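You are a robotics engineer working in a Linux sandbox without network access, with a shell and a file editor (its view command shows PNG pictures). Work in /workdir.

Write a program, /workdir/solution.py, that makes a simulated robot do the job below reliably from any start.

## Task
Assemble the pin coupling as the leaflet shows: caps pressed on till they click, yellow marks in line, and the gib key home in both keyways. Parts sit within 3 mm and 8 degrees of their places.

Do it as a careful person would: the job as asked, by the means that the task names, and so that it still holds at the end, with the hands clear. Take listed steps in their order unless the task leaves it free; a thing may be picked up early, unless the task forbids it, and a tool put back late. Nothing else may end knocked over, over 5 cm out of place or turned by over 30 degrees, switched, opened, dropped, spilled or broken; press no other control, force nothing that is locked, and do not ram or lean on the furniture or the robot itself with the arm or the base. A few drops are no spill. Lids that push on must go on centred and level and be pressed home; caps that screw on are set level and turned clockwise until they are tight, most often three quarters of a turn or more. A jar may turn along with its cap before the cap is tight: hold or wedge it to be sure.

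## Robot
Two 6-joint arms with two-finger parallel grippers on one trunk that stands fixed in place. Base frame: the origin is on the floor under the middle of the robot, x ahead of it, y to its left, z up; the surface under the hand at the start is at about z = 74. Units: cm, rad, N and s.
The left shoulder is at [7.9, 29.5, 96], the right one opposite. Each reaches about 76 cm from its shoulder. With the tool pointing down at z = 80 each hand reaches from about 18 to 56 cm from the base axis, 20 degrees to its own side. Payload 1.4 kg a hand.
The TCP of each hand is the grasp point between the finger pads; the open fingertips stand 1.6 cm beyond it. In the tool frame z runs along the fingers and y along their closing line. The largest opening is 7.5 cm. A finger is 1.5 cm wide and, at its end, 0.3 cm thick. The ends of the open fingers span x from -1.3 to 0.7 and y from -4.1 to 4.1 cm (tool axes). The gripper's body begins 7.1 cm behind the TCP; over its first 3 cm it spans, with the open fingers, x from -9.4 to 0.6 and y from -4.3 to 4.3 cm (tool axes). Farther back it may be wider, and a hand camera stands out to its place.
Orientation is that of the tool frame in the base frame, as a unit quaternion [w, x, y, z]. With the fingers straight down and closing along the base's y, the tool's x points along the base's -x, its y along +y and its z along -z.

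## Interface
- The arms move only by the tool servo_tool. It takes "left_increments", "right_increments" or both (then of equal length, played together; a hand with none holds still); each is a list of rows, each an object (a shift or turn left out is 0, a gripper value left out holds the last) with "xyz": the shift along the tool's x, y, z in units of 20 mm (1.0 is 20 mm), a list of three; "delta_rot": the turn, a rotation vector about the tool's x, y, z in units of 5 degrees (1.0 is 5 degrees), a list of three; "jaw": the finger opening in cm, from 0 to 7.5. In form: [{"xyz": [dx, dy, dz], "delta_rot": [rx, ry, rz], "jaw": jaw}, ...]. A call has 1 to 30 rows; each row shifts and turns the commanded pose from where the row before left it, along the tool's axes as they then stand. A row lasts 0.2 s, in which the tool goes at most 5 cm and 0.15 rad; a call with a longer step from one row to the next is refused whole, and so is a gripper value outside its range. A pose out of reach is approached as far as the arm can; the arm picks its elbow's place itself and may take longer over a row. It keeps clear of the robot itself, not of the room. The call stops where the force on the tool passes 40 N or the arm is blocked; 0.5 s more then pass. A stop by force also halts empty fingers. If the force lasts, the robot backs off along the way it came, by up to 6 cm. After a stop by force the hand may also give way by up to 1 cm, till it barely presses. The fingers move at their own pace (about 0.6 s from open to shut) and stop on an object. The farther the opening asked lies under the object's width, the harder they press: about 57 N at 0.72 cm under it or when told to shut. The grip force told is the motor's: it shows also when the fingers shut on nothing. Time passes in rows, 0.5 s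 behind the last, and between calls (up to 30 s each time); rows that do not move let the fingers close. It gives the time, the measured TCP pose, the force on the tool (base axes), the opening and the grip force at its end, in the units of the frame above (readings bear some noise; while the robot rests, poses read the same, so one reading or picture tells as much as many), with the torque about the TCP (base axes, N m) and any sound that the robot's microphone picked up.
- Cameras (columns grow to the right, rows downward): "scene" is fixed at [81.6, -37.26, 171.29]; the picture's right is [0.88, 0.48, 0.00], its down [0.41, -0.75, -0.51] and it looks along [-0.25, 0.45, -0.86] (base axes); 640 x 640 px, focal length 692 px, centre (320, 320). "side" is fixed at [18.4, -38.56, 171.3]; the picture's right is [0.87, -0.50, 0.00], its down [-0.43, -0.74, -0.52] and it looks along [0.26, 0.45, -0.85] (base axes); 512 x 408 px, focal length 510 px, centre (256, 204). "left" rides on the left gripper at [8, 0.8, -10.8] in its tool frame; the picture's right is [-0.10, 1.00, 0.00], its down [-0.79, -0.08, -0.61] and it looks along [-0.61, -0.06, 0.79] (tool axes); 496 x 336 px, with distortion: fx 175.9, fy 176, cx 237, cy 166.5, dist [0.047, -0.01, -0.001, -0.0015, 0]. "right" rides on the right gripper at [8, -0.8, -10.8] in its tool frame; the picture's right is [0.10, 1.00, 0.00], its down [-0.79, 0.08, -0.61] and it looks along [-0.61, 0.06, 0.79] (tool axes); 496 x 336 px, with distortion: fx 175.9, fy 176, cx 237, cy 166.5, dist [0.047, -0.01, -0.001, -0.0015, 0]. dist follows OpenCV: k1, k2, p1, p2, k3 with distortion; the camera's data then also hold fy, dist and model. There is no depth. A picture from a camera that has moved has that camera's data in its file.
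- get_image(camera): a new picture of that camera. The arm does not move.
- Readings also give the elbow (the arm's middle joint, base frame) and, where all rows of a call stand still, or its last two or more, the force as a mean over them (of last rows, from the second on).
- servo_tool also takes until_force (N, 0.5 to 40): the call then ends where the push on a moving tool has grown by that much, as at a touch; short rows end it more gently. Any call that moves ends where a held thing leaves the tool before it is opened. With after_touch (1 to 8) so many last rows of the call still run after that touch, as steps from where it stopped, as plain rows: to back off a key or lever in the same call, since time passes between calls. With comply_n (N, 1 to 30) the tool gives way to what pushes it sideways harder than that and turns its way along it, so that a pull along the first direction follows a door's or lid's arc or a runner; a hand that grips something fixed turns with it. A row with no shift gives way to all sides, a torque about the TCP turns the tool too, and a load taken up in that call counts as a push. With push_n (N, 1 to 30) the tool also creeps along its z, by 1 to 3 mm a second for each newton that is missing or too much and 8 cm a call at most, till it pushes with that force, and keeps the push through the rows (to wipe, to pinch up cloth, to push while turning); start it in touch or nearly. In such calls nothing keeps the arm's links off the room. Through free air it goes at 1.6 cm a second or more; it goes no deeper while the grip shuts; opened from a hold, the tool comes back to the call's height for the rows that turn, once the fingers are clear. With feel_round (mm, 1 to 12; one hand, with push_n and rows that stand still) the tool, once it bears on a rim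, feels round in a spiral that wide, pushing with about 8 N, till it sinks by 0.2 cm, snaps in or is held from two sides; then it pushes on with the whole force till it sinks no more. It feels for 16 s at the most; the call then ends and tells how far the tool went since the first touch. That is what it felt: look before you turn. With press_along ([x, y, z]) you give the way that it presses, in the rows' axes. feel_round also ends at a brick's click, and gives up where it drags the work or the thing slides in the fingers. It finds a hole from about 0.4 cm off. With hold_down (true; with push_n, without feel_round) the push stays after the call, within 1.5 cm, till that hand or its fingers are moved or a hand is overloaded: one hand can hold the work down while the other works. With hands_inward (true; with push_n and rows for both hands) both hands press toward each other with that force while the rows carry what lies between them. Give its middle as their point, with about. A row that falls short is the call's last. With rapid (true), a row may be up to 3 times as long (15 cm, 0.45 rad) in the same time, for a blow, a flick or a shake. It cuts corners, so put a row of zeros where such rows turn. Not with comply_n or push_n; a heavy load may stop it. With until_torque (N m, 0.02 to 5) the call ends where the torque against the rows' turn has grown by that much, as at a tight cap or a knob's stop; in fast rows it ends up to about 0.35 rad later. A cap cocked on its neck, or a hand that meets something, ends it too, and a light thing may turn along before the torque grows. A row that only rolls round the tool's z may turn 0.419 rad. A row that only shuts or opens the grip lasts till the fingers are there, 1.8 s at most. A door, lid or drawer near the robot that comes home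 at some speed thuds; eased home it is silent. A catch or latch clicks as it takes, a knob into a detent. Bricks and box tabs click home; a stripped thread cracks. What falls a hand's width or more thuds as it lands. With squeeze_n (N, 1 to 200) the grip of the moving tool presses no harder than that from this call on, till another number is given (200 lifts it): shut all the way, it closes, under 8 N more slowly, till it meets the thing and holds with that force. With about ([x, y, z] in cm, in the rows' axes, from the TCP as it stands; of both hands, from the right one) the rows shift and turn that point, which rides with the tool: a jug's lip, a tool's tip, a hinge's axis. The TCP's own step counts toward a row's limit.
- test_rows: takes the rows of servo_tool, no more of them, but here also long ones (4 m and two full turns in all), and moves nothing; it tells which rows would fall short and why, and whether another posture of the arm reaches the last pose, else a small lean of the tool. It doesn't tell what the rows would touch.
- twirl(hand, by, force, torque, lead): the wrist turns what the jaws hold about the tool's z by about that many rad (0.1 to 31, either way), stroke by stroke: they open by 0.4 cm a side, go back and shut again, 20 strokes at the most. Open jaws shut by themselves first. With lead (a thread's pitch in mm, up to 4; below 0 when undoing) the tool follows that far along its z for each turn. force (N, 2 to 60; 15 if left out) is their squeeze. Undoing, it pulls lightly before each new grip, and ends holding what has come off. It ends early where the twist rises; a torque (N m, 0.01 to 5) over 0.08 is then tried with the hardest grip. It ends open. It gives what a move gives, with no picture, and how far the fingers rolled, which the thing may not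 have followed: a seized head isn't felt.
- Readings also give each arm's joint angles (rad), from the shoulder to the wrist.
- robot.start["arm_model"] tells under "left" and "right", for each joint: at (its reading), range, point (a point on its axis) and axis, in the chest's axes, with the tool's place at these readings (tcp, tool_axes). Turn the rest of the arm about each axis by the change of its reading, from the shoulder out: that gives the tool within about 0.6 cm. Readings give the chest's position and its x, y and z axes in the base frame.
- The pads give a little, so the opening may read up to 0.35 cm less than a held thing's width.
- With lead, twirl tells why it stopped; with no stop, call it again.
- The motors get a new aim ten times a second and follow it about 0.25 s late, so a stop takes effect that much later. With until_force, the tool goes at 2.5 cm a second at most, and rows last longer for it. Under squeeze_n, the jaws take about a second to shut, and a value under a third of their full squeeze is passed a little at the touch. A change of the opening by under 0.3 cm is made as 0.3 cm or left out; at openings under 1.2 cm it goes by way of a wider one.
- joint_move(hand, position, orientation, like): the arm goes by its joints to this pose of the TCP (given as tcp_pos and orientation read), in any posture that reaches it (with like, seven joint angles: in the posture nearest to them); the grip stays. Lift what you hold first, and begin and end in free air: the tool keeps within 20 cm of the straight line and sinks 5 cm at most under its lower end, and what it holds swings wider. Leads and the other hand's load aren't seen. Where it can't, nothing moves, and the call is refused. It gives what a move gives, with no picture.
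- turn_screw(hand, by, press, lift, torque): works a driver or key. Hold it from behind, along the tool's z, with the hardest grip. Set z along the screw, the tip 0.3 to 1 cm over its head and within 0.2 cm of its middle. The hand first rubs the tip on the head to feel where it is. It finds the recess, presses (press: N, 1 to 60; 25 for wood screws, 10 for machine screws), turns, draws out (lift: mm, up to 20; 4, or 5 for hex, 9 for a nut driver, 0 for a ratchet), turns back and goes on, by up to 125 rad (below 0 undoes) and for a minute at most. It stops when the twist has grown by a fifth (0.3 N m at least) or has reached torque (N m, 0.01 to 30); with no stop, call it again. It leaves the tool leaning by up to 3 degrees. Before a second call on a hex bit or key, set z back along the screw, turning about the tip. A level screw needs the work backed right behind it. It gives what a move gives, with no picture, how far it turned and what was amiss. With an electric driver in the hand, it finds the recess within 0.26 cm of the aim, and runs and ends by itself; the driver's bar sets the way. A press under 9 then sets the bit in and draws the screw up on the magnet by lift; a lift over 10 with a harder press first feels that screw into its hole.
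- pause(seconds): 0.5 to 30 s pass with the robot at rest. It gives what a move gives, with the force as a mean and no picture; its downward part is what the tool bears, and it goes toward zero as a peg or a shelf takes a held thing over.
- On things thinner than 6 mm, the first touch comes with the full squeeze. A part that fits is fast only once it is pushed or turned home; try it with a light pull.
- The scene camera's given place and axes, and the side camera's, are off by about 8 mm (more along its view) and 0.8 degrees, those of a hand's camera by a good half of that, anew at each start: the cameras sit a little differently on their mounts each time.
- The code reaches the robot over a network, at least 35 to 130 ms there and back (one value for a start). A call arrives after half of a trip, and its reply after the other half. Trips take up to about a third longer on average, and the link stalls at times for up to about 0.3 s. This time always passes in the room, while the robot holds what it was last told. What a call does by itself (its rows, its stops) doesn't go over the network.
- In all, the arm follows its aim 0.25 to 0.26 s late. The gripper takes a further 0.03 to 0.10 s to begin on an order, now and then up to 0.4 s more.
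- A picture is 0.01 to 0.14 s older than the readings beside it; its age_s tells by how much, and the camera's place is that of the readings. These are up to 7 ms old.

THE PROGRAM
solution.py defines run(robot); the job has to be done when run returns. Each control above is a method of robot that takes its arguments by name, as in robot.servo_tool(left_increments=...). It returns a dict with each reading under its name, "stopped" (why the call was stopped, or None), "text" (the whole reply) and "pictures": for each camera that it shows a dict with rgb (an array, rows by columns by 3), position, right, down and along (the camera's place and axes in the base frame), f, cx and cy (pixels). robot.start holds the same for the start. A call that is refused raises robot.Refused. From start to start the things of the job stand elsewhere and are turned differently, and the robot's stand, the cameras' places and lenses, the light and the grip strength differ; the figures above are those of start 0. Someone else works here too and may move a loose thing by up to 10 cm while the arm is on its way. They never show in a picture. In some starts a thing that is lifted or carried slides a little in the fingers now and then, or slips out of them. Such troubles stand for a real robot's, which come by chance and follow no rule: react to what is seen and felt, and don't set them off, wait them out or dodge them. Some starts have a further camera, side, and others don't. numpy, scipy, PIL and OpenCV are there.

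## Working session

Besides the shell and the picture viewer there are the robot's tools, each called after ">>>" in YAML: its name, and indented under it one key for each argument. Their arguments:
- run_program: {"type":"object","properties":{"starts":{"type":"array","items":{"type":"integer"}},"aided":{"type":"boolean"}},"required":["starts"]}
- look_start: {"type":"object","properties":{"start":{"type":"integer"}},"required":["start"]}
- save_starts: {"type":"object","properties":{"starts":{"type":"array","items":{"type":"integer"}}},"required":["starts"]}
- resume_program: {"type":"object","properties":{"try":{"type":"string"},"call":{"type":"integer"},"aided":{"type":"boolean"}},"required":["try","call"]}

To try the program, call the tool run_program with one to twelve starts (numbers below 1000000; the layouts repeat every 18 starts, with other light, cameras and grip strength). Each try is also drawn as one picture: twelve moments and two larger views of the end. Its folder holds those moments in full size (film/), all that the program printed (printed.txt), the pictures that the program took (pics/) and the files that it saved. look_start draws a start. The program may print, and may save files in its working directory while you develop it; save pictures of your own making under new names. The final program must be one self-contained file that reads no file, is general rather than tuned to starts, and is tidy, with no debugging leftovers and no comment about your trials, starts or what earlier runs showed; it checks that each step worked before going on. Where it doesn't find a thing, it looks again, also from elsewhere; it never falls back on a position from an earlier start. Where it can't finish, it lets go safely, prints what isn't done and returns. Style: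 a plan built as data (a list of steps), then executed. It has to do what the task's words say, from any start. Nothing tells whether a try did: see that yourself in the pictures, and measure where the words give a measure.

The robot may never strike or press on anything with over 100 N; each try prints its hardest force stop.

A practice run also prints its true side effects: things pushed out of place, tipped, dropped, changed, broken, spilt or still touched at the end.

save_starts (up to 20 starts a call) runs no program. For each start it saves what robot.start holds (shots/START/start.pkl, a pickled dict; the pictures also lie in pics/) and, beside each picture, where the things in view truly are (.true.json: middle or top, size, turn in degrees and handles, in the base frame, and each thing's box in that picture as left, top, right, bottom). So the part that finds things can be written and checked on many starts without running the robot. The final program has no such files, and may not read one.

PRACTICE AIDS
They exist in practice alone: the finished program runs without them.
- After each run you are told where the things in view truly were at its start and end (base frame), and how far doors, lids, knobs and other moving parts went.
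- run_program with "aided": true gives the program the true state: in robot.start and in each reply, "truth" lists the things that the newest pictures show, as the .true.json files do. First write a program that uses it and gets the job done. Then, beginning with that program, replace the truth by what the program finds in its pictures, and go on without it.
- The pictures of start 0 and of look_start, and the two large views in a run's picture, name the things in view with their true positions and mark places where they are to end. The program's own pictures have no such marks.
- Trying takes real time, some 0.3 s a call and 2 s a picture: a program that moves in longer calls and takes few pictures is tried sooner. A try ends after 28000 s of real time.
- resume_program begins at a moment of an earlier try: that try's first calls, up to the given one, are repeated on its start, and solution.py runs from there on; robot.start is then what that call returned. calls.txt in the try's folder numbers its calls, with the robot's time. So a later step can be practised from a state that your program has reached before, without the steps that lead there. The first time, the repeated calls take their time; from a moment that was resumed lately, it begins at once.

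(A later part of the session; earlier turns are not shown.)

```bash
cd /workdir; cat p/40_parts.py p/50_view.py
```

```text
# ---------------------------------------------------------------- the things of the job
# Each has z along its axis and its origin under its foot. Marks lie toward +x, keyways toward +y.

TABLE = 74.0
PLATE_TOP, FLANGE_TOP, HUB_TOP = 0.8, 5.2, 3.4
PIN_PLACES = [(3.4 * math.cos(a), 3.4 * math.sin(a)) for a in np.radians([45, 135, 225, 315])]
RACK_PITCH = (-7.2, -2.4, 2.4, 7.2)


def marked(shape, start, z):
    return shape.path((4.8, 0.3, z), (start, 0.3, z), (start, -0.3, z), (4.8, -0.3, z))


def lower_half():
    holes = [Drum(0.53, FLANGE_TOP - 1.6, 9, at) for at in PIN_PLACES] + [Drum(1.03, FLANGE_TOP - 1, 9)]
    shape = Shape(Drum(3, PLATE_TOP, FLANGE_TOP - 1)).box((-6, 6), (-6, 6), (0, PLATE_TOP))
    shape.drum(4.9, FLANGE_TOP - 1.8, FLANGE_TOP, (0, 0.03), holes=holes).mouth(1.0, FLANGE_TOP, bevel=0.06)
    for at in PIN_PLACES:
        shape.mouth(0.5, FLANGE_TOP, at, bevel=0.06)
        shape.solids.append(Drum(0.7, PLATE_TOP, PLATE_TOP + 0.5, 4.8 * np.sign(at)))
    return marked(shape, 3.52, FLANGE_TOP)


def upper_half():
    shape = Shape().drum(4.9, 0, 1.4, (0.05, 0.05), holes=[Drum(1.15, -1, 3, at) for at in PIN_PLACES])
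    shape.drum(1.9, 1.4, HUB_TOP, (0, 0.05), holes=[Drum(1.02, 1, 4), block((-0.33, 0.33), (0, 1.36), (1, 4))])
    for at in PIN_PLACES:
        shape.mouth(1.15, 1.4, at).mouth(1.15, 0, at, up=-1)
    shape.mouth(1.02, HUB_TOP, notch=0.36)
    shape.path((0.34, 1.02, HUB_TOP), (0.34, 1.36, HUB_TOP), (-0.34, 1.36, HUB_TOP), (-0.34, 1.02, HUB_TOP))
    return marked(shape, 3.0, 1.4)


def shaft():
    shape = Shape().drum(1.0, 0, 6.2, (0.08, 0.08), holes=[block((-0.33, 0.33), (0.68, 2), (-1, 7))], notch=0.33)
    return with_keyway(shape)


def with_keyway(shape):
    return shape.path((0.33, 0.94, 0), (0.33, 0.94, 6.2), (0.33, 0.68, 6.2),
                      (-0.33, 0.68, 6.2), (-0.33, 0.94, 6.2), (-0.33, 0.94, 0))


def gib_key():
    shape = Shape(block((-0.3, 0.3), (-0.3, 0.3), (0, 2.6)), block((-0.3, 0.3), (-0.3, 1.1), (2.5, 3.9)))
    profile = [(-0.3, 0), (0.3, 0), (0.3, 2.5), (1.1, 2.5), (1.1, 3.9), (-0.3, 3.9), (-0.3, 0)]
    for x in (-0.3, 0.3):
        shape.path(*[(x, y, z) for y, z in profile])
    for y, z in profile[1:]:
        shape.path((-0.3, y, z), (0.3, y, z))
    return shape


def pin():
    shape = Shape().drum(0.5, 0, 1.4, (0.1, 0)).drum(0.8, 1.4, 1.8, (0.03, 0.04))
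    return shape.drum(0.5, 1.8, 3.8, (0, 0.1)).drum(0.35, 3.8, 4.5, (0, 0.1))


def centring_piece():
    return Shape().drum(1.0, 0, 0.6, (0.1, 0)).drum(1.6, 0.6, 1.6, (0.05, 0.05)).drum(1.0, 1.6, 2.2, (0, 0.1))


def ring(height):
    shape = Shape().drum(1.1, 0, height, (0.04, 0.04), holes=[Drum(0.53, -1, 3)])
    return shape.mouth(0.53, height).mouth(0.53, 0, up=-1)


def rack(length, width, height, holes=(), pegs=()):
    shape = Shape().box((-length / 2, length / 2), (-width / 2, width / 2), (0, height))
    for x, r in holes:
        shape.mouth(r, height, (x, 0), bevel=0)
    shape.solids += [Drum(0.78, height, 2.0, (x, 0)) for x in pegs]
    return shape


def leaflet():
    panel = [(0, -21.2, 0), (0, 21.2, 0), (15.5, 21.2, 26.1), (15.5, -21.2, 26.1)]
    return Shape(Hull(panel + [(19.3, -21.2, 0), (19.3, 21.2, 0)])).path(*panel, panel[0])


@dataclass(eq=False)
class Kind:
    name: str
    shape: Shape
    colour: str
    count: int = 1
    rests: tuple = (0,)      # the tilts, in degrees, at which it can rest on a table
    keyed: bool = False      # its turn about its own axis matters
    two_way: bool = False    # either end may be up
    mark: tuple = None       # where its yellow mark is
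    sockets: tuple = ()      # x, z, depth and the name of what stands there
    width: float = 0         # between the fingers; 0 for what is never moved
    pinch: tuple = None      # the point between the pads
    tips: float = 0          # how high above its foot the fingertips end
    squeeze: float = 200


BASE = Kind("lower half", lower_half(), "grey", keyed=True, mark=(4.2, 0, FLANGE_TOP))
LEAFLET = Kind("leaflet", leaflet(), "grey", keyed=True)
PIN_RACK = Kind("pin rack", rack(19.0, 4.6, 2.0, [(x, 0.54) for x in RACK_PITCH]), "tan", keyed=True,
                sockets=tuple((x, 0.6, 1.4, "pin") for x in RACK_PITCH))
WASHER_RACK = Kind("washer rack", rack(18.8, 4.4, 1.17, pegs=RACK_PITCH), "tan", keyed=True,
                   sockets=tuple((x, 2.0, 0.5, "washer") for x in RACK_PITCH))
KEY_RACK = Kind("key rack", rack(19.0, 5.0, 2.0, [(-6.4, 1.04), (0, 1.04), (6.4, 0.46)]), "tan", keyed=True,
                sockets=((6.4, 0.6, 1.4, "gib key"),))
CENTRING = Kind("centring piece", centring_piece(), "tan", rests=(0, 43, 90), two_way=True,
                width=3.2, pinch=(0, 0, 1.25), tips=0.8)
PIN = Kind("pin", pin(), "grey", 4, rests=(0, 100, 78), width=1.0, pinch=(0, 0, 2.8), tips=2.15)
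WASHER = Kind("washer", ring(0.4), "tan", 4, two_way=True, width=2.2, pinch=(0, 0, 0.2), tips=-0.25)
BUFFER = Kind("buffer", ring(1.6), "dark", 4, rests=(0, 90), two_way=True,
              width=2.2, pinch=(0, 0, 0.95), tips=0.4, squeeze=20)
CAP = Kind("cap", Shape().drum(0.8, 0, 1.0, (0.03, 0.06)), "red", 4, rests=(0, 90),
           width=1.6, pinch=(0, 0, 0.6), tips=0.2, squeeze=30)
UPPER = Kind("upper half", upper_half(), "grey", keyed=True, mark=(3.9, 0, 1.4),
             width=3.8, pinch=(0, 0, 2.4), tips=1.75)
SHAFT = Kind("shaft", shaft(), "grey", rests=(0, 90), keyed=True, two_way=True,
             width=2.0, pinch=(0, 0, 4.6), tips=3.9)
KEY = Kind("gib key", gib_key(), "dark", rests=(90, -90), keyed=True, width=0.6, pinch=(0, 0.95, 3.3), tips=2.8)
KEYWAY = with_keyway(Shape(*SHAFT.shape.solids))
FIXTURES = (BASE, PIN_RACK, WASHER_RACK, KEY_RACK)
PARTS = (UPPER, SHAFT, CENTRING, PIN, BUFFER, CAP, WASHER, KEY)


# ---------------------------------------------------------------- the gripper, in the tool frame

PAD_NEAR, PAD_FAR, PAD_END, PAD_FLARE = 0.25, -0.85, 1.6, 0.92
FINGER = ((PAD_END, -0.03, 0.28), (-1.11, 0.1, 0.77), (-4.9, 0.28, 2.35), (-7.1, 0.28, 2.35))  # z, inner y, outer y
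HAND_BODY = (block((-9.4, 0.6), (-4.3, 4.3), (-10.8, -6.6)), block((-8.2, -0.6), (-3.8, 3.8), (-21, -10.8)))
HAND_CAMERA = (block((-1, 8), (-1.4, 1.4), (-12.6, -11.2)),
               Hull([(x, y, z) for y in (-2.4, 2.4) for x, z in ((8.4, -10.2), (10, -12), (8.4, -13.4), (6.8, -11.6))]))


def pad_far_edge(z):
    return PAD_FAR - PAD_FLARE * (PAD_END - z)


def finger_solids(sign, width):
    def section(z, inner, outer):
        return [(x, sign * (width / 2 + y), z) for x in (PAD_NEAR, pad_far_edge(z)) for y in (inner, outer)]
    return [Hull(section(*a) + section(*b)) for a, b in zip(FINGER, FINGER[1:])]


@lru_cache(maxsize=200)
def gripper(width):
    """Fingers and body at an opening, with the finger edges that the hand's own camera sees."""
    shape = Shape(*finger_solids(1, width), *finger_solids(-1, width), *HAND_BODY, slack=0.05)
    for sign in (1, -1):
        shape.path(*[(PAD_NEAR, sign * (width / 2 + y), z) for z, y in [(PAD_END, 0.05)] + [(f[0], f[2]) for f in FINGER[:3]]])
        shape.path(*[(pad_far_edge(z), sign * (width / 2 + y), z) for z, y, _ in FINGER[:2]])
    return shape


@lru_cache(maxsize=1)
def hand_skin():
    """Points on the shut hand: each with the side that it moves to on opening and the room that it needs."""
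    rows = []
    for sign in (1, -1):
        for solid, step in zip(finger_solids(sign, 0), (0.3, 0.6, 0.9)):
            p = skin_of(solid, step)
            rows.append(np.c_[p, np.full(len(p), sign), 0.12 + 0.06 * (PAD_END - p[:, 2])])
    for solid, step in zip(HAND_BODY + HAND_CAMERA, (1.0, 2.0, 0.8, 0.8)):
        p = skin_of(solid, step)
        rows.append(np.c_[p, np.zeros(len(p)), np.full(len(p), 0.7)])
    return np.vstack(rows)


# ---------------------------------------------------------------- pictures

EDGE_NOISE = 0.35   # pixels
SIZE_NOISE = 0.15   # pixels by which a whole outline may look too large or too small


@dataclass
class Outline:
    points: np.ndarray    # in the shape's frame
    uv: np.ndarray
    normals: np.ndarray
    weights: np.ndarray
    share: float          # how much of it is in view

    def thinned(self, most):
        some = np.linspace(0, len(self.uv) - 1, min(most, len(self.uv))).astype(int)
        return Outline(self.points[some], self.uv[some], self.normals[some], self.weights[some], self.share)


@dataclass
class Fit:
    T: np.ndarray
    seen: np.ndarray      # the pose that suits the picture best, though it may be off along the line of sight
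    H: np.ndarray         # what the picture tells of a twist from the expected pose: H twist = g
    g: np.ndarray
    rate: float           # how well the edges agree
    surprise: float       # the squared distance from the expected pose, in deviations


class View:
    """One picture and the frame of its camera."""

    def __init__(self, picture, frame):
        self.rgb, self.frame = picture["rgb"].astype(np.float32), frame
        self.size = np.array(self.rgb.shape[1::-1])
        self.f = np.array([picture["f"], picture.get("fy", picture["f"])])
        self.c = np.array([picture["cx"], picture["cy"]]) - 0.5
        self.dist = np.array(picture.get("dist", np.zeros(5)), float)
        self.table_colour, self.fields, self.robot, self.seen = None, {}, [], {}

    @property
    def eye(self):
        return self.frame.T[:3, 3]

    def robot_shapes(self):
        return [(shape, self.frame.T @ at) for shape, at in self.robot]

    def depth(self, points):
        return (points - self.eye) @ self.frame.T[:3, 2]

    def pixels(self, points):
        """Where points of the base frame show; those behind or far beside the camera go outside the picture."""
        q = (points - self.eye) @ self.frame.T[:3, :3]
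        depth = np.maximum(np.maximum(q[..., 2], 1e-6), np.hypot(q[..., 0], q[..., 1]) / 2.2)
        x, y = q[..., 0] / depth, q[..., 1] / depth
        r2 = x * x + y * y
        k1, k2, p1, p2, k3 = self.dist
        g = 1 + r2 * (k1 + r2 * (k2 + r2 * k3))
        return np.stack([x * g + 2 * p1 * x * y + p2 * (r2 + 2 * x * x),
                         y * g + 2 * p2 * x * y + p1 * (r2 + 2 * y * y)], -1) * self.f + self.c

    def on_plane(self, uv, z):
        K = np.array([[self.f[0], 0, self.c[0]], [0, self.f[1], self.c[1]], [0, 0, 1]])
        flat = cv2.undistortPoints(np.array(uv, float).reshape(-1, 1, 2), K, self.dist).reshape(-1, 2)
        rays = np.c_[flat, np.ones(len(flat))] @ self.frame.T[:3, :3].T
        return self.eye + rays * ((z - self.eye[2]) / np.minimum(rays[:, 2], -1e-3))[:, None]

    def scale(self, point):
        """Pixels to a centimetre at that point."""
        return self.f[0] / max(self.depth(point), 0.7 * norm(point - self.eye), 1.0)

    def shows(self, uv, margin=2):
        u, v = uv[..., 0], uv[..., 1]
        return (u >= margin) & (v >= margin) & (u < self.size[0] - margin - 1) & (v < self.size[1] - margin - 1)

    @staticmethod
    def read(image, uv, how=cv2.INTER_LINEAR, border=cv2.BORDER_REPLICATE):
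        grid = np.asarray(uv, np.float32).reshape(-1, uv.shape[-2], 2)
        return cv2.remap(image, grid, None, how, borderMode=border).reshape(*uv.shape[:-1], *image.shape[2:])

    def paint(self, placed, grow=0):
        """The mask of some shapes at their poses, grown by some pixels."""
        mask = np.zeros(self.rgb.shape[:2], np.uint8)
        for shape, T in placed:
            for solid in shape.solids:
                corners = carry(T, solid.corners)
                if (self.depth(corners) > 0.3).sum() > 2:
                    uv = np.round(self.pixels(corners[self.depth(corners) > 0.3]) * 8).astype(np.int32)
                    cv2.fillConvexPoly(mask, cv2.convexHull(uv), 1, shift=3)
        return cv2.dilate(mask, cv2.getStructuringElement(cv2.MORPH_ELLIPSE, (2 * grow + 1,) * 2)) > 0

    def balance(self, covered, known):
        """Takes the table's colour as the measure of all others; known is what it was in the last picture."""
        uv = np.mgrid[4:self.size[0]:8, 4:self.size[1]:8].reshape(2, -1).T
        p = self.on_plane(uv, TABLE)
        uv = uv[(abs(p[:, 0] - 52) < 22) & (abs(p[:, 1]) < 52) & ~covered[uv[:, 1], uv[:, 0]]]
        self.table_colour = self.rgb.mean((0, 1)) if known is None else known
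        if len(uv) > 40:
            colours = self.read(cv2.blur(self.rgb, (5, 5)), uv) + 1
            blue = colours[:, 2] / colours[:, 0]
            found = np.median(colours[blue > 0.93 * np.percentile(blue, 85)], axis=0)
            if known is None or found[2] / found[0] > 0.93 * known[2] / known[0]:
                self.table_colour = found

    @cached_property
    def tones(self):
        """Brightness and two hue channels, in which shadows on the table hardly show."""
        r, g, b = np.moveaxis(self.rgb * (110 / self.table_colour), -1, 0)
        return np.dstack([(r + g + b) / 3, 0.8 * (2 * r - g - b), 0.8 * (g - b)]).astype(np.float32)

    @cached_property
    def colours(self):
        """For each colour's name, how surely each pixel has it; "any" is all that is not the table."""
        r, g, b = np.moveaxis(np.log(cv2.GaussianBlur(self.rgb, (0, 0), 0.8) * (110 / self.table_colour) + 8), -1, 0)
        shade, vivid = math.log(118) - (r + g + b) / 3, ramp(r - b, 0.42, 0.62)
        red = vivid * ramp(r - g - 0.6 * (r - b), 0.0, 0.12)
        dark = (1 - vivid) * ramp(shade, 0.55, 0.85)
        other = np.maximum(ramp(2 * r - g - b, 0.09, 0.19), ramp(shade, 0.9, 1.2))
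        maps = {"any": other, "red": red, "tan": vivid - red, "dark": dark * other,
                "grey": other * (1 - vivid) * ramp(shade, 1.2, 0.9)}
        return {name: m.astype(np.float32) for name, m in maps.items()}

    def field(self, blur):
        """Edge strength (0 to 1) times the cosine and sine of twice the edge normal's angle."""
        if blur not in self.fields:
            if blur:
                self.fields[blur] = cv2.GaussianBlur(self.field(0), (0, 0), blur) * math.sqrt(1 + 0.5 * blur ** 2)
            else:
                soft = cv2.GaussianBlur(self.tones, (0, 0), 0.7)
                gx, gy = (cv2.Sobel(soft, -1, i, 1 - i) / (8 * soft[..., :1] + 240) for i in (1, 0))
                a, b = (gx * gx - gy * gy).sum(2), 2 * (gx * gy).sum(2)
                power = (gx * gx + gy * gy).sum(2)
                self.fields[0] = np.dstack([a, b]) / (power + 0.017 ** 2 + 3 * np.median(power))[..., None]
        return self.fields[blur]

    def sees(self, points, blockers):
        seen = self.shows(self.pixels(points))
        for shape, T in blockers if seen.any() else ():
            back = inv(T)
            seen[seen] = ~shape.hides(carry(back, points[seen]), carry(back, self.eye), shape.slack)
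        return seen

    def before(self, shape, T, placed):
        """Those of the placed shapes that may stand in the way of a shape at T."""
        middle = carry(T, shape.middle)
        return [(other, where) for other, where in placed if other.may_hide(where, self.eye, middle, shape.radius + 0.5)]

    def outline(self, shape, T, blockers, spacing=1.5):
        step = max(spacing / self.scale(T[:3, 3]), 0.06)
        points, tangents, weights = shape.edges(carry(inv(T), self.eye), step)
        seen = self.sees(carry(T, points), blockers)
        uv, ahead = self.pixels(carry(T, [points[seen], points[seen] + 0.01 * tangents[seen]]))
        return Outline(points[seen], uv, unit(ahead - uv)[:, ::-1] * (-1, 1), weights[seen], seen.sum() / max(len(seen), 1))

    def agreement(self, line, uv=None, blur=0):
        """How well the picture's edges follow an outline: about 1 at best, 0 by chance."""
        uv, (x, y) = line.uv if uv is None else uv, line.normals.T
        field = self.read(self.field(blur), uv, border=cv2.BORDER_CONSTANT)
        each = field[..., 0] @ ((x * x - y * y) * line.weights) + field[..., 1] @ (2 * x * y * line.weights)
        return each / max(line.weights.sum(), 1.0)

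    def nearest_edges(self, line, reach):
        """The distance along each normal to the likeliest edge, and that edge's contrast."""
        s = np.arange(-reach - 1, reach + 1.01, 0.25)
        across = line.uv[:, None] + s[None, :, None] * line.normals[:, None]
        beside = (line.normals[:, ::-1] * (1, -1))[:, None]
        profile = self.read(self.tones, np.stack([across + k * beside for k in (-0.8, 0, 0.8)]), cv2.INTER_CUBIC).mean(0)
        g, s = norm(profile[:, 4:] - profile[:, :-4], axis=2), s[2:-2]
        peak = (g[:, 1:-1] >= g[:, :-2]) & (g[:, 1:-1] >= g[:, 2:])
        merit = peak * g[:, 1:-1] ** 0.4 * np.exp(-0.5 * (s[1:-1] / reach) ** 2)
        i, k = merit.argmax(1) + 1, np.arange(len(g))
        a, b, c = g[k, i - 1], g[k, i], g[k, i + 1]
        return s[i] + np.clip(0.125 * (a - c) / np.minimum(a - 2 * b + c, -1e-6), -0.25, 0.25), b * (merit.max(1) > 0)

    def flow(self, T, points):
        """How the pixels of points in the frame T move with a twist of that frame: points by 2 by 6."""
        uv = self.pixels(carry(T, points + 0.01 * np.eye(4, 3)[:, None]))
        shift = np.moveaxis(uv[:3] - uv[3], 0, -1) / 0.01
        return np.concatenate([shift, np.cross(points[:, None], shift)], -1)

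    def pull(self, T, line, reach):
        """The normal equations, in a twist of T, that draw an outline onto the picture's edges."""
        off, contrast = self.nearest_edges(line, reach)
        J = np.einsum("nk,nkj->nj", line.normals, self.flow(T, line.points))
        w = line.weights * np.minimum(contrast / 10, 1) ** 2 / (1 + (off / (0.4 * reach)) ** 2)
        w *= 2 / math.sqrt(len(w)) / EDGE_NOISE ** 2
        return J.T @ (J * w[:, None]), J.T @ (w * off)

    def sweep(self, T, line, spread):
        """The best place for an outline among those that spread allows, and its agreement there."""
        line, centre = line.thinned(70), line.points.mean(0)
        flow = self.flow(T, np.vstack([centre, line.points]))
        doubt = flow[0] @ spread @ flow[0].T + 0.2 * np.eye(2)
        reach = math.sqrt(np.linalg.eigvalsh(doubt)[1])
        blur = 1.0 if reach < 4 else 2.0
        offsets = disc(min(round(3.5 * reach), 40), blur)
        far = (offsets @ np.linalg.inv(doubt) * offsets).sum(1)
        twists, far = offsets[far < 12.5] @ np.linalg.solve(doubt, flow[0] @ spread), far[far < 12.5]
        moves = twists.astype(np.float32) @ flow[1:].reshape(-1, 6).T.astype(np.float32)
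        scores = self.agreement(line, line.uv.astype(np.float32) + moves.reshape(len(far), -1, 2), blur) - 0.01 * far
        return T @ twist(twists[scores.argmax()]), scores.max()

    def fit(self, shape, T, spread, blockers):
        """Fits a shape that is expected at T, with spread as the covariance in its frame."""
        line = self.outline(shape, T, blockers, 2.5)
        if len(line.uv) < 8:
            return None
        ray = line.points.mean(0) - carry(inv(T), self.eye)
        ray = np.r_[ray, 0, 0, 0] * SIZE_NOISE / max(norm(line.uv.std(0)), 1.0)
        blind = np.outer(ray, ray)
        expected, spread = spread, spread + blind + spread_of(*[0.01] * 3, *[0.1] * 3)
        now, prior = self.sweep(T, line, spread)[0], np.linalg.inv(spread)
        flow = self.flow(T, line.points)
        loose = np.einsum("nki,ij,nkj->n", flow, spread, flow).max() > 2.5 ** 2
        for reach in (4, 3, 2.5, 1.8, 1.2, 1.2) if loose else (2, 1.4, 1.2):
            line = self.outline(shape, now, blockers)
            if len(line.uv) < 8:
                return None
            H, g = self.pull(now, line, reach)
            gone = twist_of(inv(T) @ now)
            g = g + H @ gone
            best = np.linalg.solve(H + prior, g)
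            now = T @ twist(best)
        soften, line = np.linalg.inv(np.eye(6) + H @ blind), self.outline(shape, now, blockers)
        if len(line.uv) < 8:
            return None
        return Fit(T @ twist(expected @ prior @ best), now, soften @ H, soften @ g, self.agreement(line), best @ prior @ best)
```

```bash
cd /workdir; cat p/60_belief.py
```

```text
# ---------------------------------------------------------------- what is known, and how well

class Belief:
    """The joint covariance of the errors of all frames."""

    def __init__(self):
        self.P, self.members, self.stamp = np.zeros((0, 0)), [], 0

    def add(self, member, spread):
        member.at = len(self.P) + np.arange(len(spread))
        self.P = block_diag(self.P, spread)
        self.members.append(member)

    def drop(self, member):
        self.members.remove(member)
        self.P = np.delete(np.delete(self.P, member.at, 0), member.at, 1)
        for other in self.members:
            if other.at[0] > member.at[0]:
                other.at = other.at - len(member.at)

    def loosen(self, at, spread, keep=1.0):
        self.P[at] *= np.reshape(keep, (-1, 1))
        self.P[:, at] *= keep
        self.P[np.ix_(at, at)] += spread

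    def recast(self, at, A):
        """These errors are A times all the errors from now on."""
        self.P[at] = A @ self.P
        self.P[:, at] = self.P @ A.T

    def absorb(self, A, H, g):
        """Learns that H A errors = g, where H is the information."""
        PA = self.P @ A.T
        gain = PA @ np.linalg.inv(np.eye(len(H)) + H @ A @ PA)
        self.P -= gain @ H @ PA.T
        self.P = (self.P + self.P.T) / 2
        errors = gain @ g
        for member in self.members:
            member.correct(errors[member.at])
        self.stamp += 1


class Frame:
    """A pose in a parent frame, or in the base frame if there is none."""

    def __init__(self, belief, local, spread, parent=None):
        self.belief, self.local, self.parent, self.stamp = belief, local, parent, None
        belief.add(self, spread)

    @property
    def T(self):
        if self.stamp != self.belief.stamp:
            self.world, self.stamp = self.locate(), self.belief.stamp
        return self.world

    def locate(self):
        return self.parent.T @ self.local if self.parent else self.local

    def correct(self, errors):
        self.local = self.local @ twist(errors)

    def rates(self):
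        """The twist in the base frame that each error gives this frame."""
        J = self.parent.rates() if self.parent else np.zeros((6, len(self.belief.P)))
        J[:, self.at] += adjoint(self.T)
        return J

    def rates_from(self, other):
        """The same in its own frame, as seen from another."""
        return adjoint(inv(self.T)) @ (self.rates() - (other.rates() if other else 0))

    def doubt(self, other=None):
        A = self.rates_from(other)
        return A @ self.belief.P @ A.T

    def attach(self, parent):
        """From now on it moves with that parent."""
        self.belief.recast(self.at, self.rates_from(parent))
        self.local, self.parent = inv(parent.T) @ self.T if parent else self.T, parent

    def copy(self):
        """A frame that stays where this one is now."""
        twin = Frame(self.belief, self.T, np.zeros((6, 6)))
        self.belief.recast(twin.at, self.rates_from(None))
        return twin

    def loosen(self, spread):
        self.belief.loosen(self.at, spread)

    def rebase(self, V):
        """The pose V in this frame is the frame from now on."""
        self.belief.recast(self.at, adjoint(inv(V)) @ np.eye(len(self.belief.P))[self.at])
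        self.local = self.local @ V
        self.belief.stamp += 1

    def tie(self, T, sigmas, other=None):
        """Learns that it stands at T in another frame, within deviations along its own axes (inf: not at all)."""
        H = np.diag(1 / np.r_[sigmas[:3], np.radians(sigmas[3:])] ** 2)
        self.belief.absorb(self.rates_from(other), H, H @ twist_of(inv(self.T) @ (other.T @ T if other else T)))

    def reset(self, local, spread, parent=None):
        """Forgets what was known of it."""
        self.belief.loosen(self.at, spread, 0.0)
        self.local, self.parent = local, parent
        self.belief.stamp += 1


class Thing(Frame):
    def __init__(self, belief, kind, local, spread, parent=None):
        super().__init__(belief, local, spread, parent)
        self.kind, self.state, self.merit = kind, "loose" if kind.width else "fixed", 0.0
        self.turn_known = kind is not SHAFT
        self.depth = 0.0     # how far it has to be lifted to come free

    @property
    def middle(self):
        return carry(self.T, self.kind.shape.middle)


DRIFT = np.radians([0.1, 0.12, 0.15, 0.25, 0.25, 0.25])     # how far each joint strays from the model with posture
JITTER = np.radians([0.06, 0.04, 0.04, 0.06, 0.05, 0.05])   # and from one move to the next
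FRICTION = np.radians([0.04, 0.18, 0.18, 0.3, 0.2, 0.25])   # how far its reading trails the command
PLAY = np.radians([0.15, 0, 0, 0, 0, 0])                    # how far the link trails the reading


class Hand(Frame):
    """The true tool frame of one arm. Its errors: 6 joint offsets, 4 sags and 6 passing joint errors."""

    def __init__(self, belief, name, reply):
        super().__init__(belief, None, np.diag(np.r_[np.radians([2] * 6 + [1.2] * 4), DRIFT] ** 2))
        self.name, self.side = name, SIDES[name]
        self.errors, self.play, self.lead, self.held = np.zeros(16), np.zeros(6), np.zeros(6), None
        self.finger_looks = 0
        self.read(reply)
        self.aim = self.q.copy()
        self.camera = Frame(belief, mount_of(self.side), spread_of(0.3, 0.3, 0.3, 0.45, 0.45, 0.45), self)

    def read(self, reply):
        w, x, y, z = reply[self.name + "_orientation"]
        tool = pose(reply[self.name + "_tcp_pos"], Rotation.from_quat([x, y, z, w]).as_matrix())
        self.q, self.width = angles_of(self.side, tool), reply[self.name + "_grip_width"]
        self.force, self.squeeze = np.array(reply[self.name + "_ft_force"]), reply[self.name + "_finger_force"]
        self.shares = self.shares_at(self.q)
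        self.belief.stamp += 1

    def shares_at(self, q):
        """How each of the arm's errors adds to each joint's angle."""
        tool, places, axes = chain(self.side, q)
        return np.c_[np.eye(6), np.eye(6)[:, 1:5] * sag_rates(places, axes, tool), np.eye(6)]

    @property
    def true_q(self):
        return self.q + self.shares @ self.errors - self.play

    def locate(self):
        tool, self.places, self.axes = chain(self.side, self.true_q)
        return tool

    def correct(self, errors):
        self.errors = self.errors + errors

    def rates(self):
        self.locate()
        J = np.zeros((6, len(self.belief.P)))
        J[:, self.at] = np.r_[np.cross(self.places, self.axes).T, self.axes.T] @ self.shares
        return J

    def stir(self, travel, strain=1.0):
        """After a move in which the joints went that far, the passing errors are known less well."""
        keep = 0.97 * math.exp(-norm(travel) / 0.6)
        self.errors[10:] *= keep
        self.belief.loosen(self.at[10:], np.diag((1 - keep ** 2) * DRIFT ** 2 + (strain * JITTER) ** 2), keep)
        self.belief.stamp += 1

    def reading_for(self, q):
        """What the joints read, but for their play, when they truly stand at q."""
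        return q - self.shares_at(q - self.shares @ self.errors) @ self.errors

    def leeway_at(self, q):
        """How far from their limits the joints read when they truly stand at q."""
        return leeway(q - self.shares @ self.errors)

    @property
    def shape(self):
        return gripper(round(self.width, 2))

    def grips(self, kind):
        return 0.7 * kind.width - 0.3 < self.width < kind.width + 0.3

    def allow_slip(self, shift, angle):
        """The held part may have slid and turned between the pads."""
        self.held.loosen(spread_in(inv(self.held.local), spread_of(shift, 0.1 * shift, shift, 0.1 * angle, angle, 0.1 * angle)))


def arm_balls(side, q):
    """Balls that take in an arm: x, y, z and radius."""
    tool, places, _ = chain(side, q)
    links = [(places[1], places[2], 4.5), (places[2], places[3], 5.5), (places[3], places[4], 5.0),
             (places[4], carry(tool, (-4.4, 0, -7)), 5.5)]
    balls = [np.r_[a + (b - a) * s, r] for a, b, r in links for s in np.linspace(0, 1, int(norm(b - a) / 4) + 2)]
    hand = [(-1.5, 0, -2, 3.8), (-4.4, 4, -6.5, 4.5), (-4.4, -4, -6.5, 4.5), (3.5, 0, -12, 1.8), (8.4, 0, -11.8, 2.5)]
    return np.array(balls + [np.r_[carry(tool, b[:3]), b[3]] for b in hand])


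def arm_shape(side, q):
    """An arm's links up to the wrist, roughly, in the base frame."""
    places = chain(side, q)[1]
    star = 5.0 * np.vstack([np.eye(3), -np.eye(3), unit(block((-1, 1), (-1, 1), (-1, 1)).corners)])
    return Shape(*[Hull(np.vstack([a + star, b + star])) for a, b in zip(places[1:4], places[2:5])])
```

```bash
cd /workdir; cat p/70_scene.py p/72_search.py p/74_room.py
```

```text
# ---------------------------------------------------------------- the scene

GOOD_RATE, MOST_SURPRISE = 0.35, 30
POOR_MERIT, GOOD_MERIT, FAIR_MERIT, SURE_MERIT = 0.6, 1.0, 1.25, 1.7


class Scene:
    """The things and the hands, kept up to date from pictures."""

    def __init__(self, robot):
        self.robot, self.belief, self.things, self.table_colours = robot, Belief(), [], {}
        self.ends = (-56.0, 56.0)     # how far the table is known to go to the right and to the left
        self.hands = {name: Hand(self.belief, name, robot.start) for name in SIDES}
        self.cameras = {name: hand.camera for name, hand in self.hands.items()}
        for name, picture in robot.start["pictures"].items():
            if name not in self.cameras:
                axes = Rotation.from_matrix(np.c_[picture["right"], picture["down"], picture["along"]])
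                self.cameras[name] = Frame(self.belief, pose(picture["position"], axes.as_matrix()),
                                           spread_of(0.7, 0.7, 1.3, 0.7, 0.7, 0.7))

    def all(self, *kinds):
        return [thing for thing in self.things if thing.kind in kinds]

    def lacks(self, kinds):
        return [kind for kind in kinds if sum(thing.merit > FAIR_MERIT for thing in self.all(kind)) < kind.count]

    def add(self, kind, local, spread, parent=None):
        self.things.append(Thing(self.belief, kind, local, spread, parent))
        return self.things[-1]

    def forget(self, thing):
        self.things.remove(thing)
        self.belief.drop(thing)

    def ground_at(self, point):
        """The height of the fixed things' top at a point."""
        heights = [TABLE]
        for thing in self.all(*FIXTURES):
            over = carry(inv(thing.T), [[*point[:2], TABLE + 50]])
            for solid in thing.kind.shape.solids:
                near, far = solid.span(over, -Z[None], 0)
                heights += [TABLE + 50 - near[0]] * bool(far[0] > near[0])
        return max(heights)

    def grounds(self, view, uv, height):
        """The heights of the surfaces on which a thing may stand whose middle, that high over them, shows there."""
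        levels = TABLE + np.array([0, PLATE_TOP, 1.17, 2.0, FLANGE_TOP])
        return [z for z in levels if any(abs(self.ground_at(p) - z) < 0.15 for p in view.on_plane(uv + disc(3, 3), z + height))]

    def placed(self, but=None):
        return [(thing.kind.shape, thing.T) for thing in self.things if thing is not but]

    def picture(self, camera, picture=None, keep=False):
        """Takes a picture. One to keep gets a frame of its own, which stays when the hand moves on."""
        frame = self.cameras[camera]
        view = View(picture or self.robot.get_image(camera=camera)["pictures"][camera], frame.copy() if keep else frame)
        shapes = [(hand.shape, hand.T) for hand in self.hands.values()]
        shapes += [(arm_shape(hand.side, hand.true_q), pose()) for name, hand in self.hands.items() if name != camera]
        view.robot = [(shape, inv(view.frame.T) @ T) for shape, T in shapes]
        view.balance(view.paint(shapes + self.placed(), 4), self.table_colours.get(camera))
        self.table_colours[camera] = view.table_colour
        return view

    def blockers(self, view, shape, T, but=None):
        return view.before(shape, T, self.placed(but) + view.robot_shapes())

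    def sight(self, view, thing, most_surprise=MOST_SURPRISE):
        """Fits a thing in a picture and learns from the fit if it is sound."""
        shape, A = thing.kind.shape, thing.rates_from(view.frame)
        fit = view.fit(shape, thing.T, A @ self.belief.P @ A.T, self.blockers(view, shape, thing.T, thing))
        if fit and fit.rate > GOOD_RATE and fit.surprise < most_surprise:
            self.belief.absorb(A, fit.H, fit.g)
            view.seen[thing] = fit
        return view.seen.get(thing)

    def sight_fingers(self, view, hand):
        A = hand.rates_from(view.frame)
        fit = view.fit(hand.shape, hand.T, A @ self.belief.P @ A.T, [])
        if fit and fit.rate > GOOD_RATE:
            self.belief.absorb(A, fit.H, fit.g)
            hand.finger_looks += 1

    def near(self, point, reach):
        return [thing for thing in self.things if thing.kind.width and norm(thing.middle - point) < reach]

    def look(self, camera, *wanted, keep=False):
        """Takes a picture and learns from the large things in it and from the wanted ones."""
        view, hand = self.picture(camera, keep=keep), self.hands.get(camera)
        if hand and not hand.held and hand.width > 1.2 and hand.finger_looks < 16:
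            self.sight_fingers(view, hand)
        if hand and hand.held and not self.sight(view, hand.held, 12):
            hand.allow_slip(0.3, 6)
        for thing in dict.fromkeys(self.all(BASE) + self.all(UPPER, *FIXTURES) + list(wanted)):
            if thing not in view.seen and view.shows(view.pixels(carry(thing.T, thing.kind.shape.corners))).any():
                self.sight(view, thing)
        return view


# ---------------------------------------------------------------- finding things

def resting(kind, middle, tilt, yaw, ground):
    """The pose of a thing at rest on the ground with its middle over that point."""
    R = turn(yaw * Z) @ turn(tilt * Y)
    return pose(np.r_[(middle - R @ kind.shape.middle)[:2], ground - (kind.shape.corners @ R[2]).min()], R)


def level_spread(T, shift, yaw, lean=0.15, rise=0.015):
    """The spread, in the frame T, of a thing that may be shifted and turned on a level ground."""
    return spread_in(pose(R=T[:3, :3].T), spread_of(shift, shift, rise, lean, lean, yaw))


class Search:
    """Finds what is missing from the scene in some pictures."""

    def __init__(self, scene, views):
        self.scene, self.views, self.masks = scene, views, {}

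    def unexplained(self, view):
        """How surely each pixel shows something that isn't known yet."""
        if self.masks.get(view, (None,))[0] != self.scene.belief.stamp:
            known = view.paint(self.scene.placed() + view.robot_shapes(), 2)
            self.masks[view] = self.scene.belief.stamp, view.colours["any"] * ~known
        return self.masks[view][1]

    def spots(self, view, thinnest, thickest):
        """The middles of unexplained patches on the table whose half widths lie in a range."""
        mask = (self.unexplained(view) > 0.5).astype(np.uint8)
        _, labels, stats, _ = cv2.connectedComponentsWithStats(1 - mask, connectivity=4)
        depth = cv2.distanceTransform(mask | (stats[labels, 4] < 300), cv2.DIST_L2, 5)
        depth = cv2.GaussianBlur(depth, (0, 0), 0.8)
        uv = np.argwhere((depth >= cv2.dilate(depth, np.ones((7, 7)))) & (depth > 1))[:, ::-1]
        found, around = [], np.linspace(0, 2 * math.pi, 24, endpoint=False)
        for u, v in sorted(uv, key=lambda at: -depth[at[1], at[0]]):
            p = view.on_plane((u, v), TABLE + 1)[0]
            half = depth[v, u] / view.scale(p)
            rim = (u, v) + (2 * depth[v, u] + 3) * np.c_[np.cos(around), np.sin(around)]
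            if (15 < p[0] < 90 and abs(p[1]) < 70 and thinnest < half < thickest
                    and view.read(view.colours["any"], rim).min() < 0.3
                    and all(math.hypot(u - a, v - b) > 2.5 * depth[b, a] for a, b in found)):
                found.append((u, v))
                yield np.array([u, v], float), half

    def merit(self, view, kind, T, but=None):
        """How well a picture bears out such a thing at T, from about 0 to 2, and how much that counts."""
        shape = kind.shape
        blockers = self.scene.blockers(view, shape, T, but)
        line, core = view.outline(shape, T, blockers, 2.0), carry(T, shape.core)
        core = view.pixels(core[view.sees(core, blockers)])
        if len(line.uv) < 8 or len(core) < 15:
            return 0.0, 0.0
        fill = (ramp(view.read(view.colours["any"], core).mean(), 0.1, 0.7)
                * ramp(view.read(view.colours[kind.colour], core).mean(), 0.05, 0.35))
        hull = cv2.convexHull(view.pixels(carry(T, shape.corners)).astype(np.float32))[:, 0]
        rim = np.vstack([hull + s * (np.roll(hull, 1, 0) - hull) for s in (0.17, 0.5, 0.83)])
        lengths = np.tile(norm(np.roll(hull, 1, 0) - hull, axis=1), 3)
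        out = np.tile(unit(hull - np.roll(hull, 1, 0))[:, ::-1] * (1, -1), (3, 1))
        halo = view.read(self.unexplained(view), rim + 3 * out) @ lengths / lengths.sum()
        merit = view.agreement(line, blur=0.6) + fill - halo
        if kind.mark and view.sees(carry(T, [kind.mark]), blockers)[0]:
            merit += 0.5 * (view.read(view.colours["tan"], view.pixels(carry(T, kind.mark) + np.c_[disc(0.3, 0.3), np.zeros(5)])).max() - 1)
        return merit, line.share ** 2 * min(view.scale(T[:3, 3]) / 6, 2) ** 2

    def joint_merit(self, kind, T, source=None):
        """The mean merit in all pictures of a pose that was found in one of them."""
        merits = []
        for view in self.views:
            at = T
            if view is not source and view.shows(view.pixels(carry(T, kind.shape.middle))):
                line = view.outline(kind.shape, T, self.scene.blockers(view, kind.shape, T), 2.5)
                if len(line.uv) >= 8:
                    spread = 2 * spread_in(inv(T) @ source.frame.T, source.frame.doubt(view.frame)) if source else 0
                    at = view.sweep(T, line, spread + spread_of(0.12, 0.12, 0.12, 0, 0, 0))[0]
            merits.append(self.merit(view, kind, at))
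        merits, weights = np.array(merits).T
        return merits @ weights / (weights.sum() + 0.03)

    def guesses(self, view, kind, uv, tilts):
        """The poses of such a thing that suit a spot best, with their merits."""
        ranked = []
        for tilt in map(rad, tilts):
            height = carry(resting(kind, np.zeros(3), tilt, 0, 0), kind.shape.middle)[2]
            for ground in self.scene.grounds(view, uv, height) if kind.width else [TABLE]:
                middle = view.on_plane(uv, ground + height)[0]
                for yaw in np.radians(np.arange(0, 360, 10 if kind.shape.radius > 4 else 20) if tilt or kind.mark or kind.sockets else [0]):
                    T = resting(kind, middle, tilt, yaw, ground)
                    line = view.outline(kind.shape, T, self.scene.blockers(view, kind.shape, T), 3.0)
                    if len(line.uv) >= 6:
                        T, score = view.sweep(T, line, level_spread(T, 0.25 * kind.shape.radius + 0.2, 0))
                        ranked.append((score * line.share ** 0.3, tilt, T))
        ranked.sort(key=lambda entry: -entry[0])
        for _, tilt, T in ranked[:8 if kind.mark else 3]:
            spread = level_spread(T, 0.4, 6, *((6, 0.2) if tilt else ()))
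            fit = view.fit(kind.shape, T, spread, self.scene.blockers(view, kind.shape, T))
            if fit:
                yield self.merit(view, kind, fit.seen)[0], fit.T, tilt

    def explain(self, view, uv, half, kinds):
        """Adds the thing that accounts best for a spot, if one does."""
        patch = uv + disc(math.ceil(half * view.scale(view.on_plane(uv, TABLE)[0])), 1)
        kinds = [kind for kind in kinds if view.read(view.colours[kind.colour], patch).mean() > 0.25]
        best = GOOD_MERIT, None, None, None
        for rests in (slice(0, 1), slice(1, None)):
            for kind in kinds if best[0] < SURE_MERIT else ():
                guesses = list(self.guesses(view, kind, uv, kind.rests[rests]))
                for merit, T, tilt in guesses:
                    if merit > max(GOOD_MERIT, max(guess[0] for guess in guesses) - 0.2):
                        best = max(best, (self.joint_merit(kind, T, view), kind, T, tilt), key=lambda entry: entry[0])
        merit, kind, T, tilt = best
        if kind:
            self.admit(kind, T, level_spread(T, 1.5, 6, *((6, 0.2) if tilt else ())), merit, view)

    def admit(self, kind, T, spread, merit, source=None):
        thing = self.scene.add(kind, T, spread)
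        thing.merit = merit
        for view in sorted(self.views, key=lambda other: other is not source):
            self.scene.sight(view, thing)
        return thing

    def find(self, kinds, thinnest, thickest):
        for view in self.views:
            for uv, half in list(self.spots(view, thinnest, thickest)):
                if self.scene.lacks(kinds) and view.read(self.unexplained(view), uv + disc(4, 1)).mean() > 0.1:
                    self.explain(view, uv, half, kinds)

    def find_table(self):
        """Finds the table's ends, and the leaflet as the place of its size where no picture shows the table."""
        grid = np.stack(np.meshgrid(np.arange(10, 110), np.arange(-90, 90), TABLE, indexing="ij"), -1)[:, :, 0]
        bare = np.zeros(grid.shape[:2], np.float32)
        for view in self.views:
            uv = view.pixels(grid)
            bare = np.maximum(bare, view.shows(uv) * (1 - view.read(view.colours["any"], uv)))
        wide = grid[0, (bare > 0.8).sum(0) > 12, 1]
        self.scene.ends = wide.min() + 1, wide.max() - 1
        x, y = np.mgrid[-30:31, -30:31].astype(np.float32)
        best = 0.5, None
        for yaw in np.radians(np.arange(0, 360, 3)):
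            u, v = x * math.cos(yaw) + y * math.sin(yaw), abs(y * math.cos(yaw) - x * math.sin(yaw))
            under, around = (u > 0) & (u < 12) & (v < 21.2), (u > -3) & (u < 12) & (v < 24)
            around &= ~under
            match = cv2.filter2D(bare, -1, around / around.sum() - under / under.sum(), borderType=cv2.BORDER_CONSTANT)
            at = grid[np.unravel_index(match.argmax(), match.shape)]
            if match.max() > best[0] and at[:2] @ (math.cos(yaw), math.sin(yaw)) > 0:
                best = match.max(), pose(at, turn(yaw * Z))
        if best[1] is not None:
            self.admit(LEAFLET, best[1], level_spread(best[1], 1.5, 2), SURE_MERIT)

    def find_in_racks(self):
        """Looks for the things that the racks are made for."""
        for rack in self.scene.all(*FIXTURES):
            for x, z, depth, name in rack.kind.sockets:
                kind, at = next(kind for kind in PARTS if kind.name == name), rack.T @ pose((x, 0, z))
                if all(norm(thing.T[:3, 3] - at[:3, 3]) > 1 for thing in self.scene.all(kind)):
                    poses = [at @ pose(R=turn(rad(yaw) * Z)) for yaw in (range(0, 360, 15) if kind.keyed else [0])]
                    merit, T = max(((self.joint_merit(kind, T), T) for T in poses), key=lambda entry: entry[0])
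                    if merit > FAIR_MERIT:
                        self.admit(kind, T, level_spread(T, 0.25, 12, 2 if kind.keyed else 0.15, 0.03), merit).depth = depth

    def worth(self, thing):
        """The mean merit of a known thing in the pictures, and how much that counts."""
        merits, weights = np.array([self.merit(view, thing.kind, view.seen[thing].seen if thing in view.seen else thing.T, thing)
                                    for view in self.views]).T
        return merits @ weights / (weights.sum() + 1e-6), weights.sum()

    def review(self, things):
        """Forgets those of some things that the pictures show not to be there."""
        for thing in things:
            merit, weight = self.worth(thing)
            if weight > 0.3 and merit < POOR_MERIT:
                self.scene.forget(thing)
                self.masks.clear()
            elif weight > 0.3:
                thing.merit = merit

    def find_turn(self, shaft):
        """Looks for the keyway all round a shaft."""
        poses = [shaft.T @ pose(R=turn(rad(yaw) * Z)) for yaw in range(0, 360, 6)]
        scores = np.zeros(len(poses))
        for view in self.views:
            if shaft in view.seen:
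                seen, blockers = view.seen[shaft].seen @ inv(shaft.T), self.scene.blockers(view, SHAFT.shape, shaft.T, shaft)
                for i, T in enumerate(poses):
                    line = view.outline(KEYWAY, seen @ T, blockers, 1.0)
                    scores[i] += len(line.uv) and (view.agreement(line) - 0.3) * line.weights.sum()
        if scores.max() > 3:
            shaft.rebase(inv(shaft.T) @ poses[scores.argmax()])
            shaft.loosen(spread_of(0, 0, 0, 0, 0, 6))
            shaft.turn_known = True

    def find_all(self):
        self.find([BASE, UPPER], 2, 9)
        if not self.scene.all(LEAFLET):
            self.find_table()
        self.find([PIN_RACK, WASHER_RACK, KEY_RACK], 1.3, 6)
        self.find_in_racks()
        self.find([SHAFT, CENTRING, PIN, BUFFER, CAP], 0.2, 2)


# ---------------------------------------------------------------- room to move in

STAND = Shape(block((-20, 16.5), (-44, 44), (0, 86)), block((-20, 11), (-36, 36), (0, 130)))
ARM_GAP = 2.5       # between the balls of the two arms
TRAVEL_GAP = 1.5    # round a travelling hand


class Room:
    """What the hands have to keep clear of, as it stands now."""

    def __init__(self, scene, but=None):
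        placed = [(STAND, pose())] + [(thing.kind.shape, thing.T) for thing in scene.things
                                      if thing is not but and thing.state != "held"]
        self.shapes = [(shape, inv(T)) for shape, T in placed]
        self.middles = np.array([carry(T, shape.middle) for shape, T in placed])
        self.radii = np.array([shape.radius for shape, _ in placed])
        self.right_end, self.left_end = scene.ends

    def gap(self, points, need):
        """The least room to spare, up to 3 cm, round points that each need some."""
        _, y, z = points.T
        gap = min(3.0, (np.minimum(z - TABLE, np.minimum(self.left_end - y, y - self.right_end)) - need).min())
        near = cdist(self.middles, points) < self.radii[:, None] + need + gap
        for i in np.flatnonzero(near.any(1)):
            shape, back = self.shapes[i]
            gap = min(gap, (shape.distance(carry(back, points[near[i]])) - (need + 0 * y)[near[i]]).min())
        return gap

    def hand_gap(self, T, width):
        return self.gap(carry(T, hand_points(width)), hand_skin()[:, 4])


def hand_points(width):
    return hand_skin()[:, :3] + np.outer(hand_skin()[:, 3] * width / 2, Y)


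def balls_gap(a, b):
    return (cdist(a[:, :3], b[:, :3]) - a[:, 3:] - b[:, 3]).min()


def straight(side, start, end, step=0.5):
    """The joint angles along a straight move."""
    shift, spin = end[:3, 3] - start[:3, 3], turn_of(start[:3, :3].T @ end[:3, :3])
    n = max(1, math.ceil(norm(shift) / step), math.ceil(norm(spin) / 0.1))
    return [angles_of(side, pose(start[:3, 3] + s * shift, start[:3, :3] @ turn(s * spin))) for s in np.arange(1, n + 1) / n]


def raised(hand, T, height):
    """A pose lifted to at least that height, and drawn toward the shoulder as far as it then has to be."""
    inward = unit((root_of(hand.side) - T[:3, 3]) * (1, 1, 0))
    for back in (0, 1, 2, 4, 7, 11, -3, -6):
        lifted = shifted(T, max(0, height - T[2, 3]) * Z + back * inward)
        if hand.leeway_at(angles_of(hand.side, lifted)) > 0.02:
            return lifted
    return T


def paced(side, corners):
    """A way through joint angles, its corners rounded and cut into rows that start and end gently."""
    for _ in range(2):
        corners = [corners[0]] + [a + s * (b - a) for a, b in zip(corners, corners[1:]) for s in (0.25, 0.75)] + [corners[-1]]
    poses = [chain(side, q)[0] for q in corners]
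    steps = [twist_of(inv(a) @ b) for a, b in zip(poses, poses[1:])]
    gone = np.cumsum([0] + [max(norm(d[:3]) / 3.6, norm(d[3:]) / 0.12) + 1e-6 for d in steps])
    pace = np.cumsum([0.5] + [1] * max(0, math.ceil(gone[-1] - 1.4)) + [0.6, 0.3])
    return list(np.array([np.interp(pace * gone[-1] / pace[-1], gone, q) for q in np.transpose(corners)]).T)


def find_way(room, hand, other, goal, width):
    """Rows of joint angles that take a hand to a pose clear of everything, or None."""
    balls = arm_balls(other.side, other.true_q)

    def gap_at(q):
        T = chain(hand.side, q)[0]
        gap = min(room.hand_gap(T, width), balls_gap(arm_balls(hand.side, q), balls) - ARM_GAP + TRAVEL_GAP)
        if hand.held:
            gap = min(gap, room.gap(carry(T @ hand.held.local, hand.held.kind.shape.skin), 0.0))
        return gap, T[:3, 3]

    start, end = hand.true_q, angles_of(hand.side, goal)
    ends = [gap_at(start), gap_at(end)]

    def is_clear(q):
        gap, p = gap_at(q)
        return gap > min([TRAVEL_GAP] + [room_there - 0.1 + 0.15 * norm(p - there) for room_there, there in ends])

    top, drawn_in = max(hand.T[2, 3], goal[2, 3]), angles_of(hand.side, park_of(hand.side))
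    for height, by_park in [(h, False) for h in (0, top + 2, top + 5, top + 9, top + 14)] + [(top + 5, True), (top + 12, True)]:
        vias = [angles_of(hand.side, raised(hand, T, height)) for T in (hand.T, goal)]
        corners = [start, vias[0]] + [drawn_in] * by_park + [vias[1], end]
        way = paced(hand.side, [q for a, b in zip(corners, corners[1:]) for q in np.linspace(a, b, 4)[:-1]] + [end])
        if all(is_clear(q) for a, b in zip([start] + way, way) for q in ((a + b) / 2, b)):
            return way
    return None


def park_of(side):
    return pose((33, 33 * side, 99), attitude(0, rad(10)))
```

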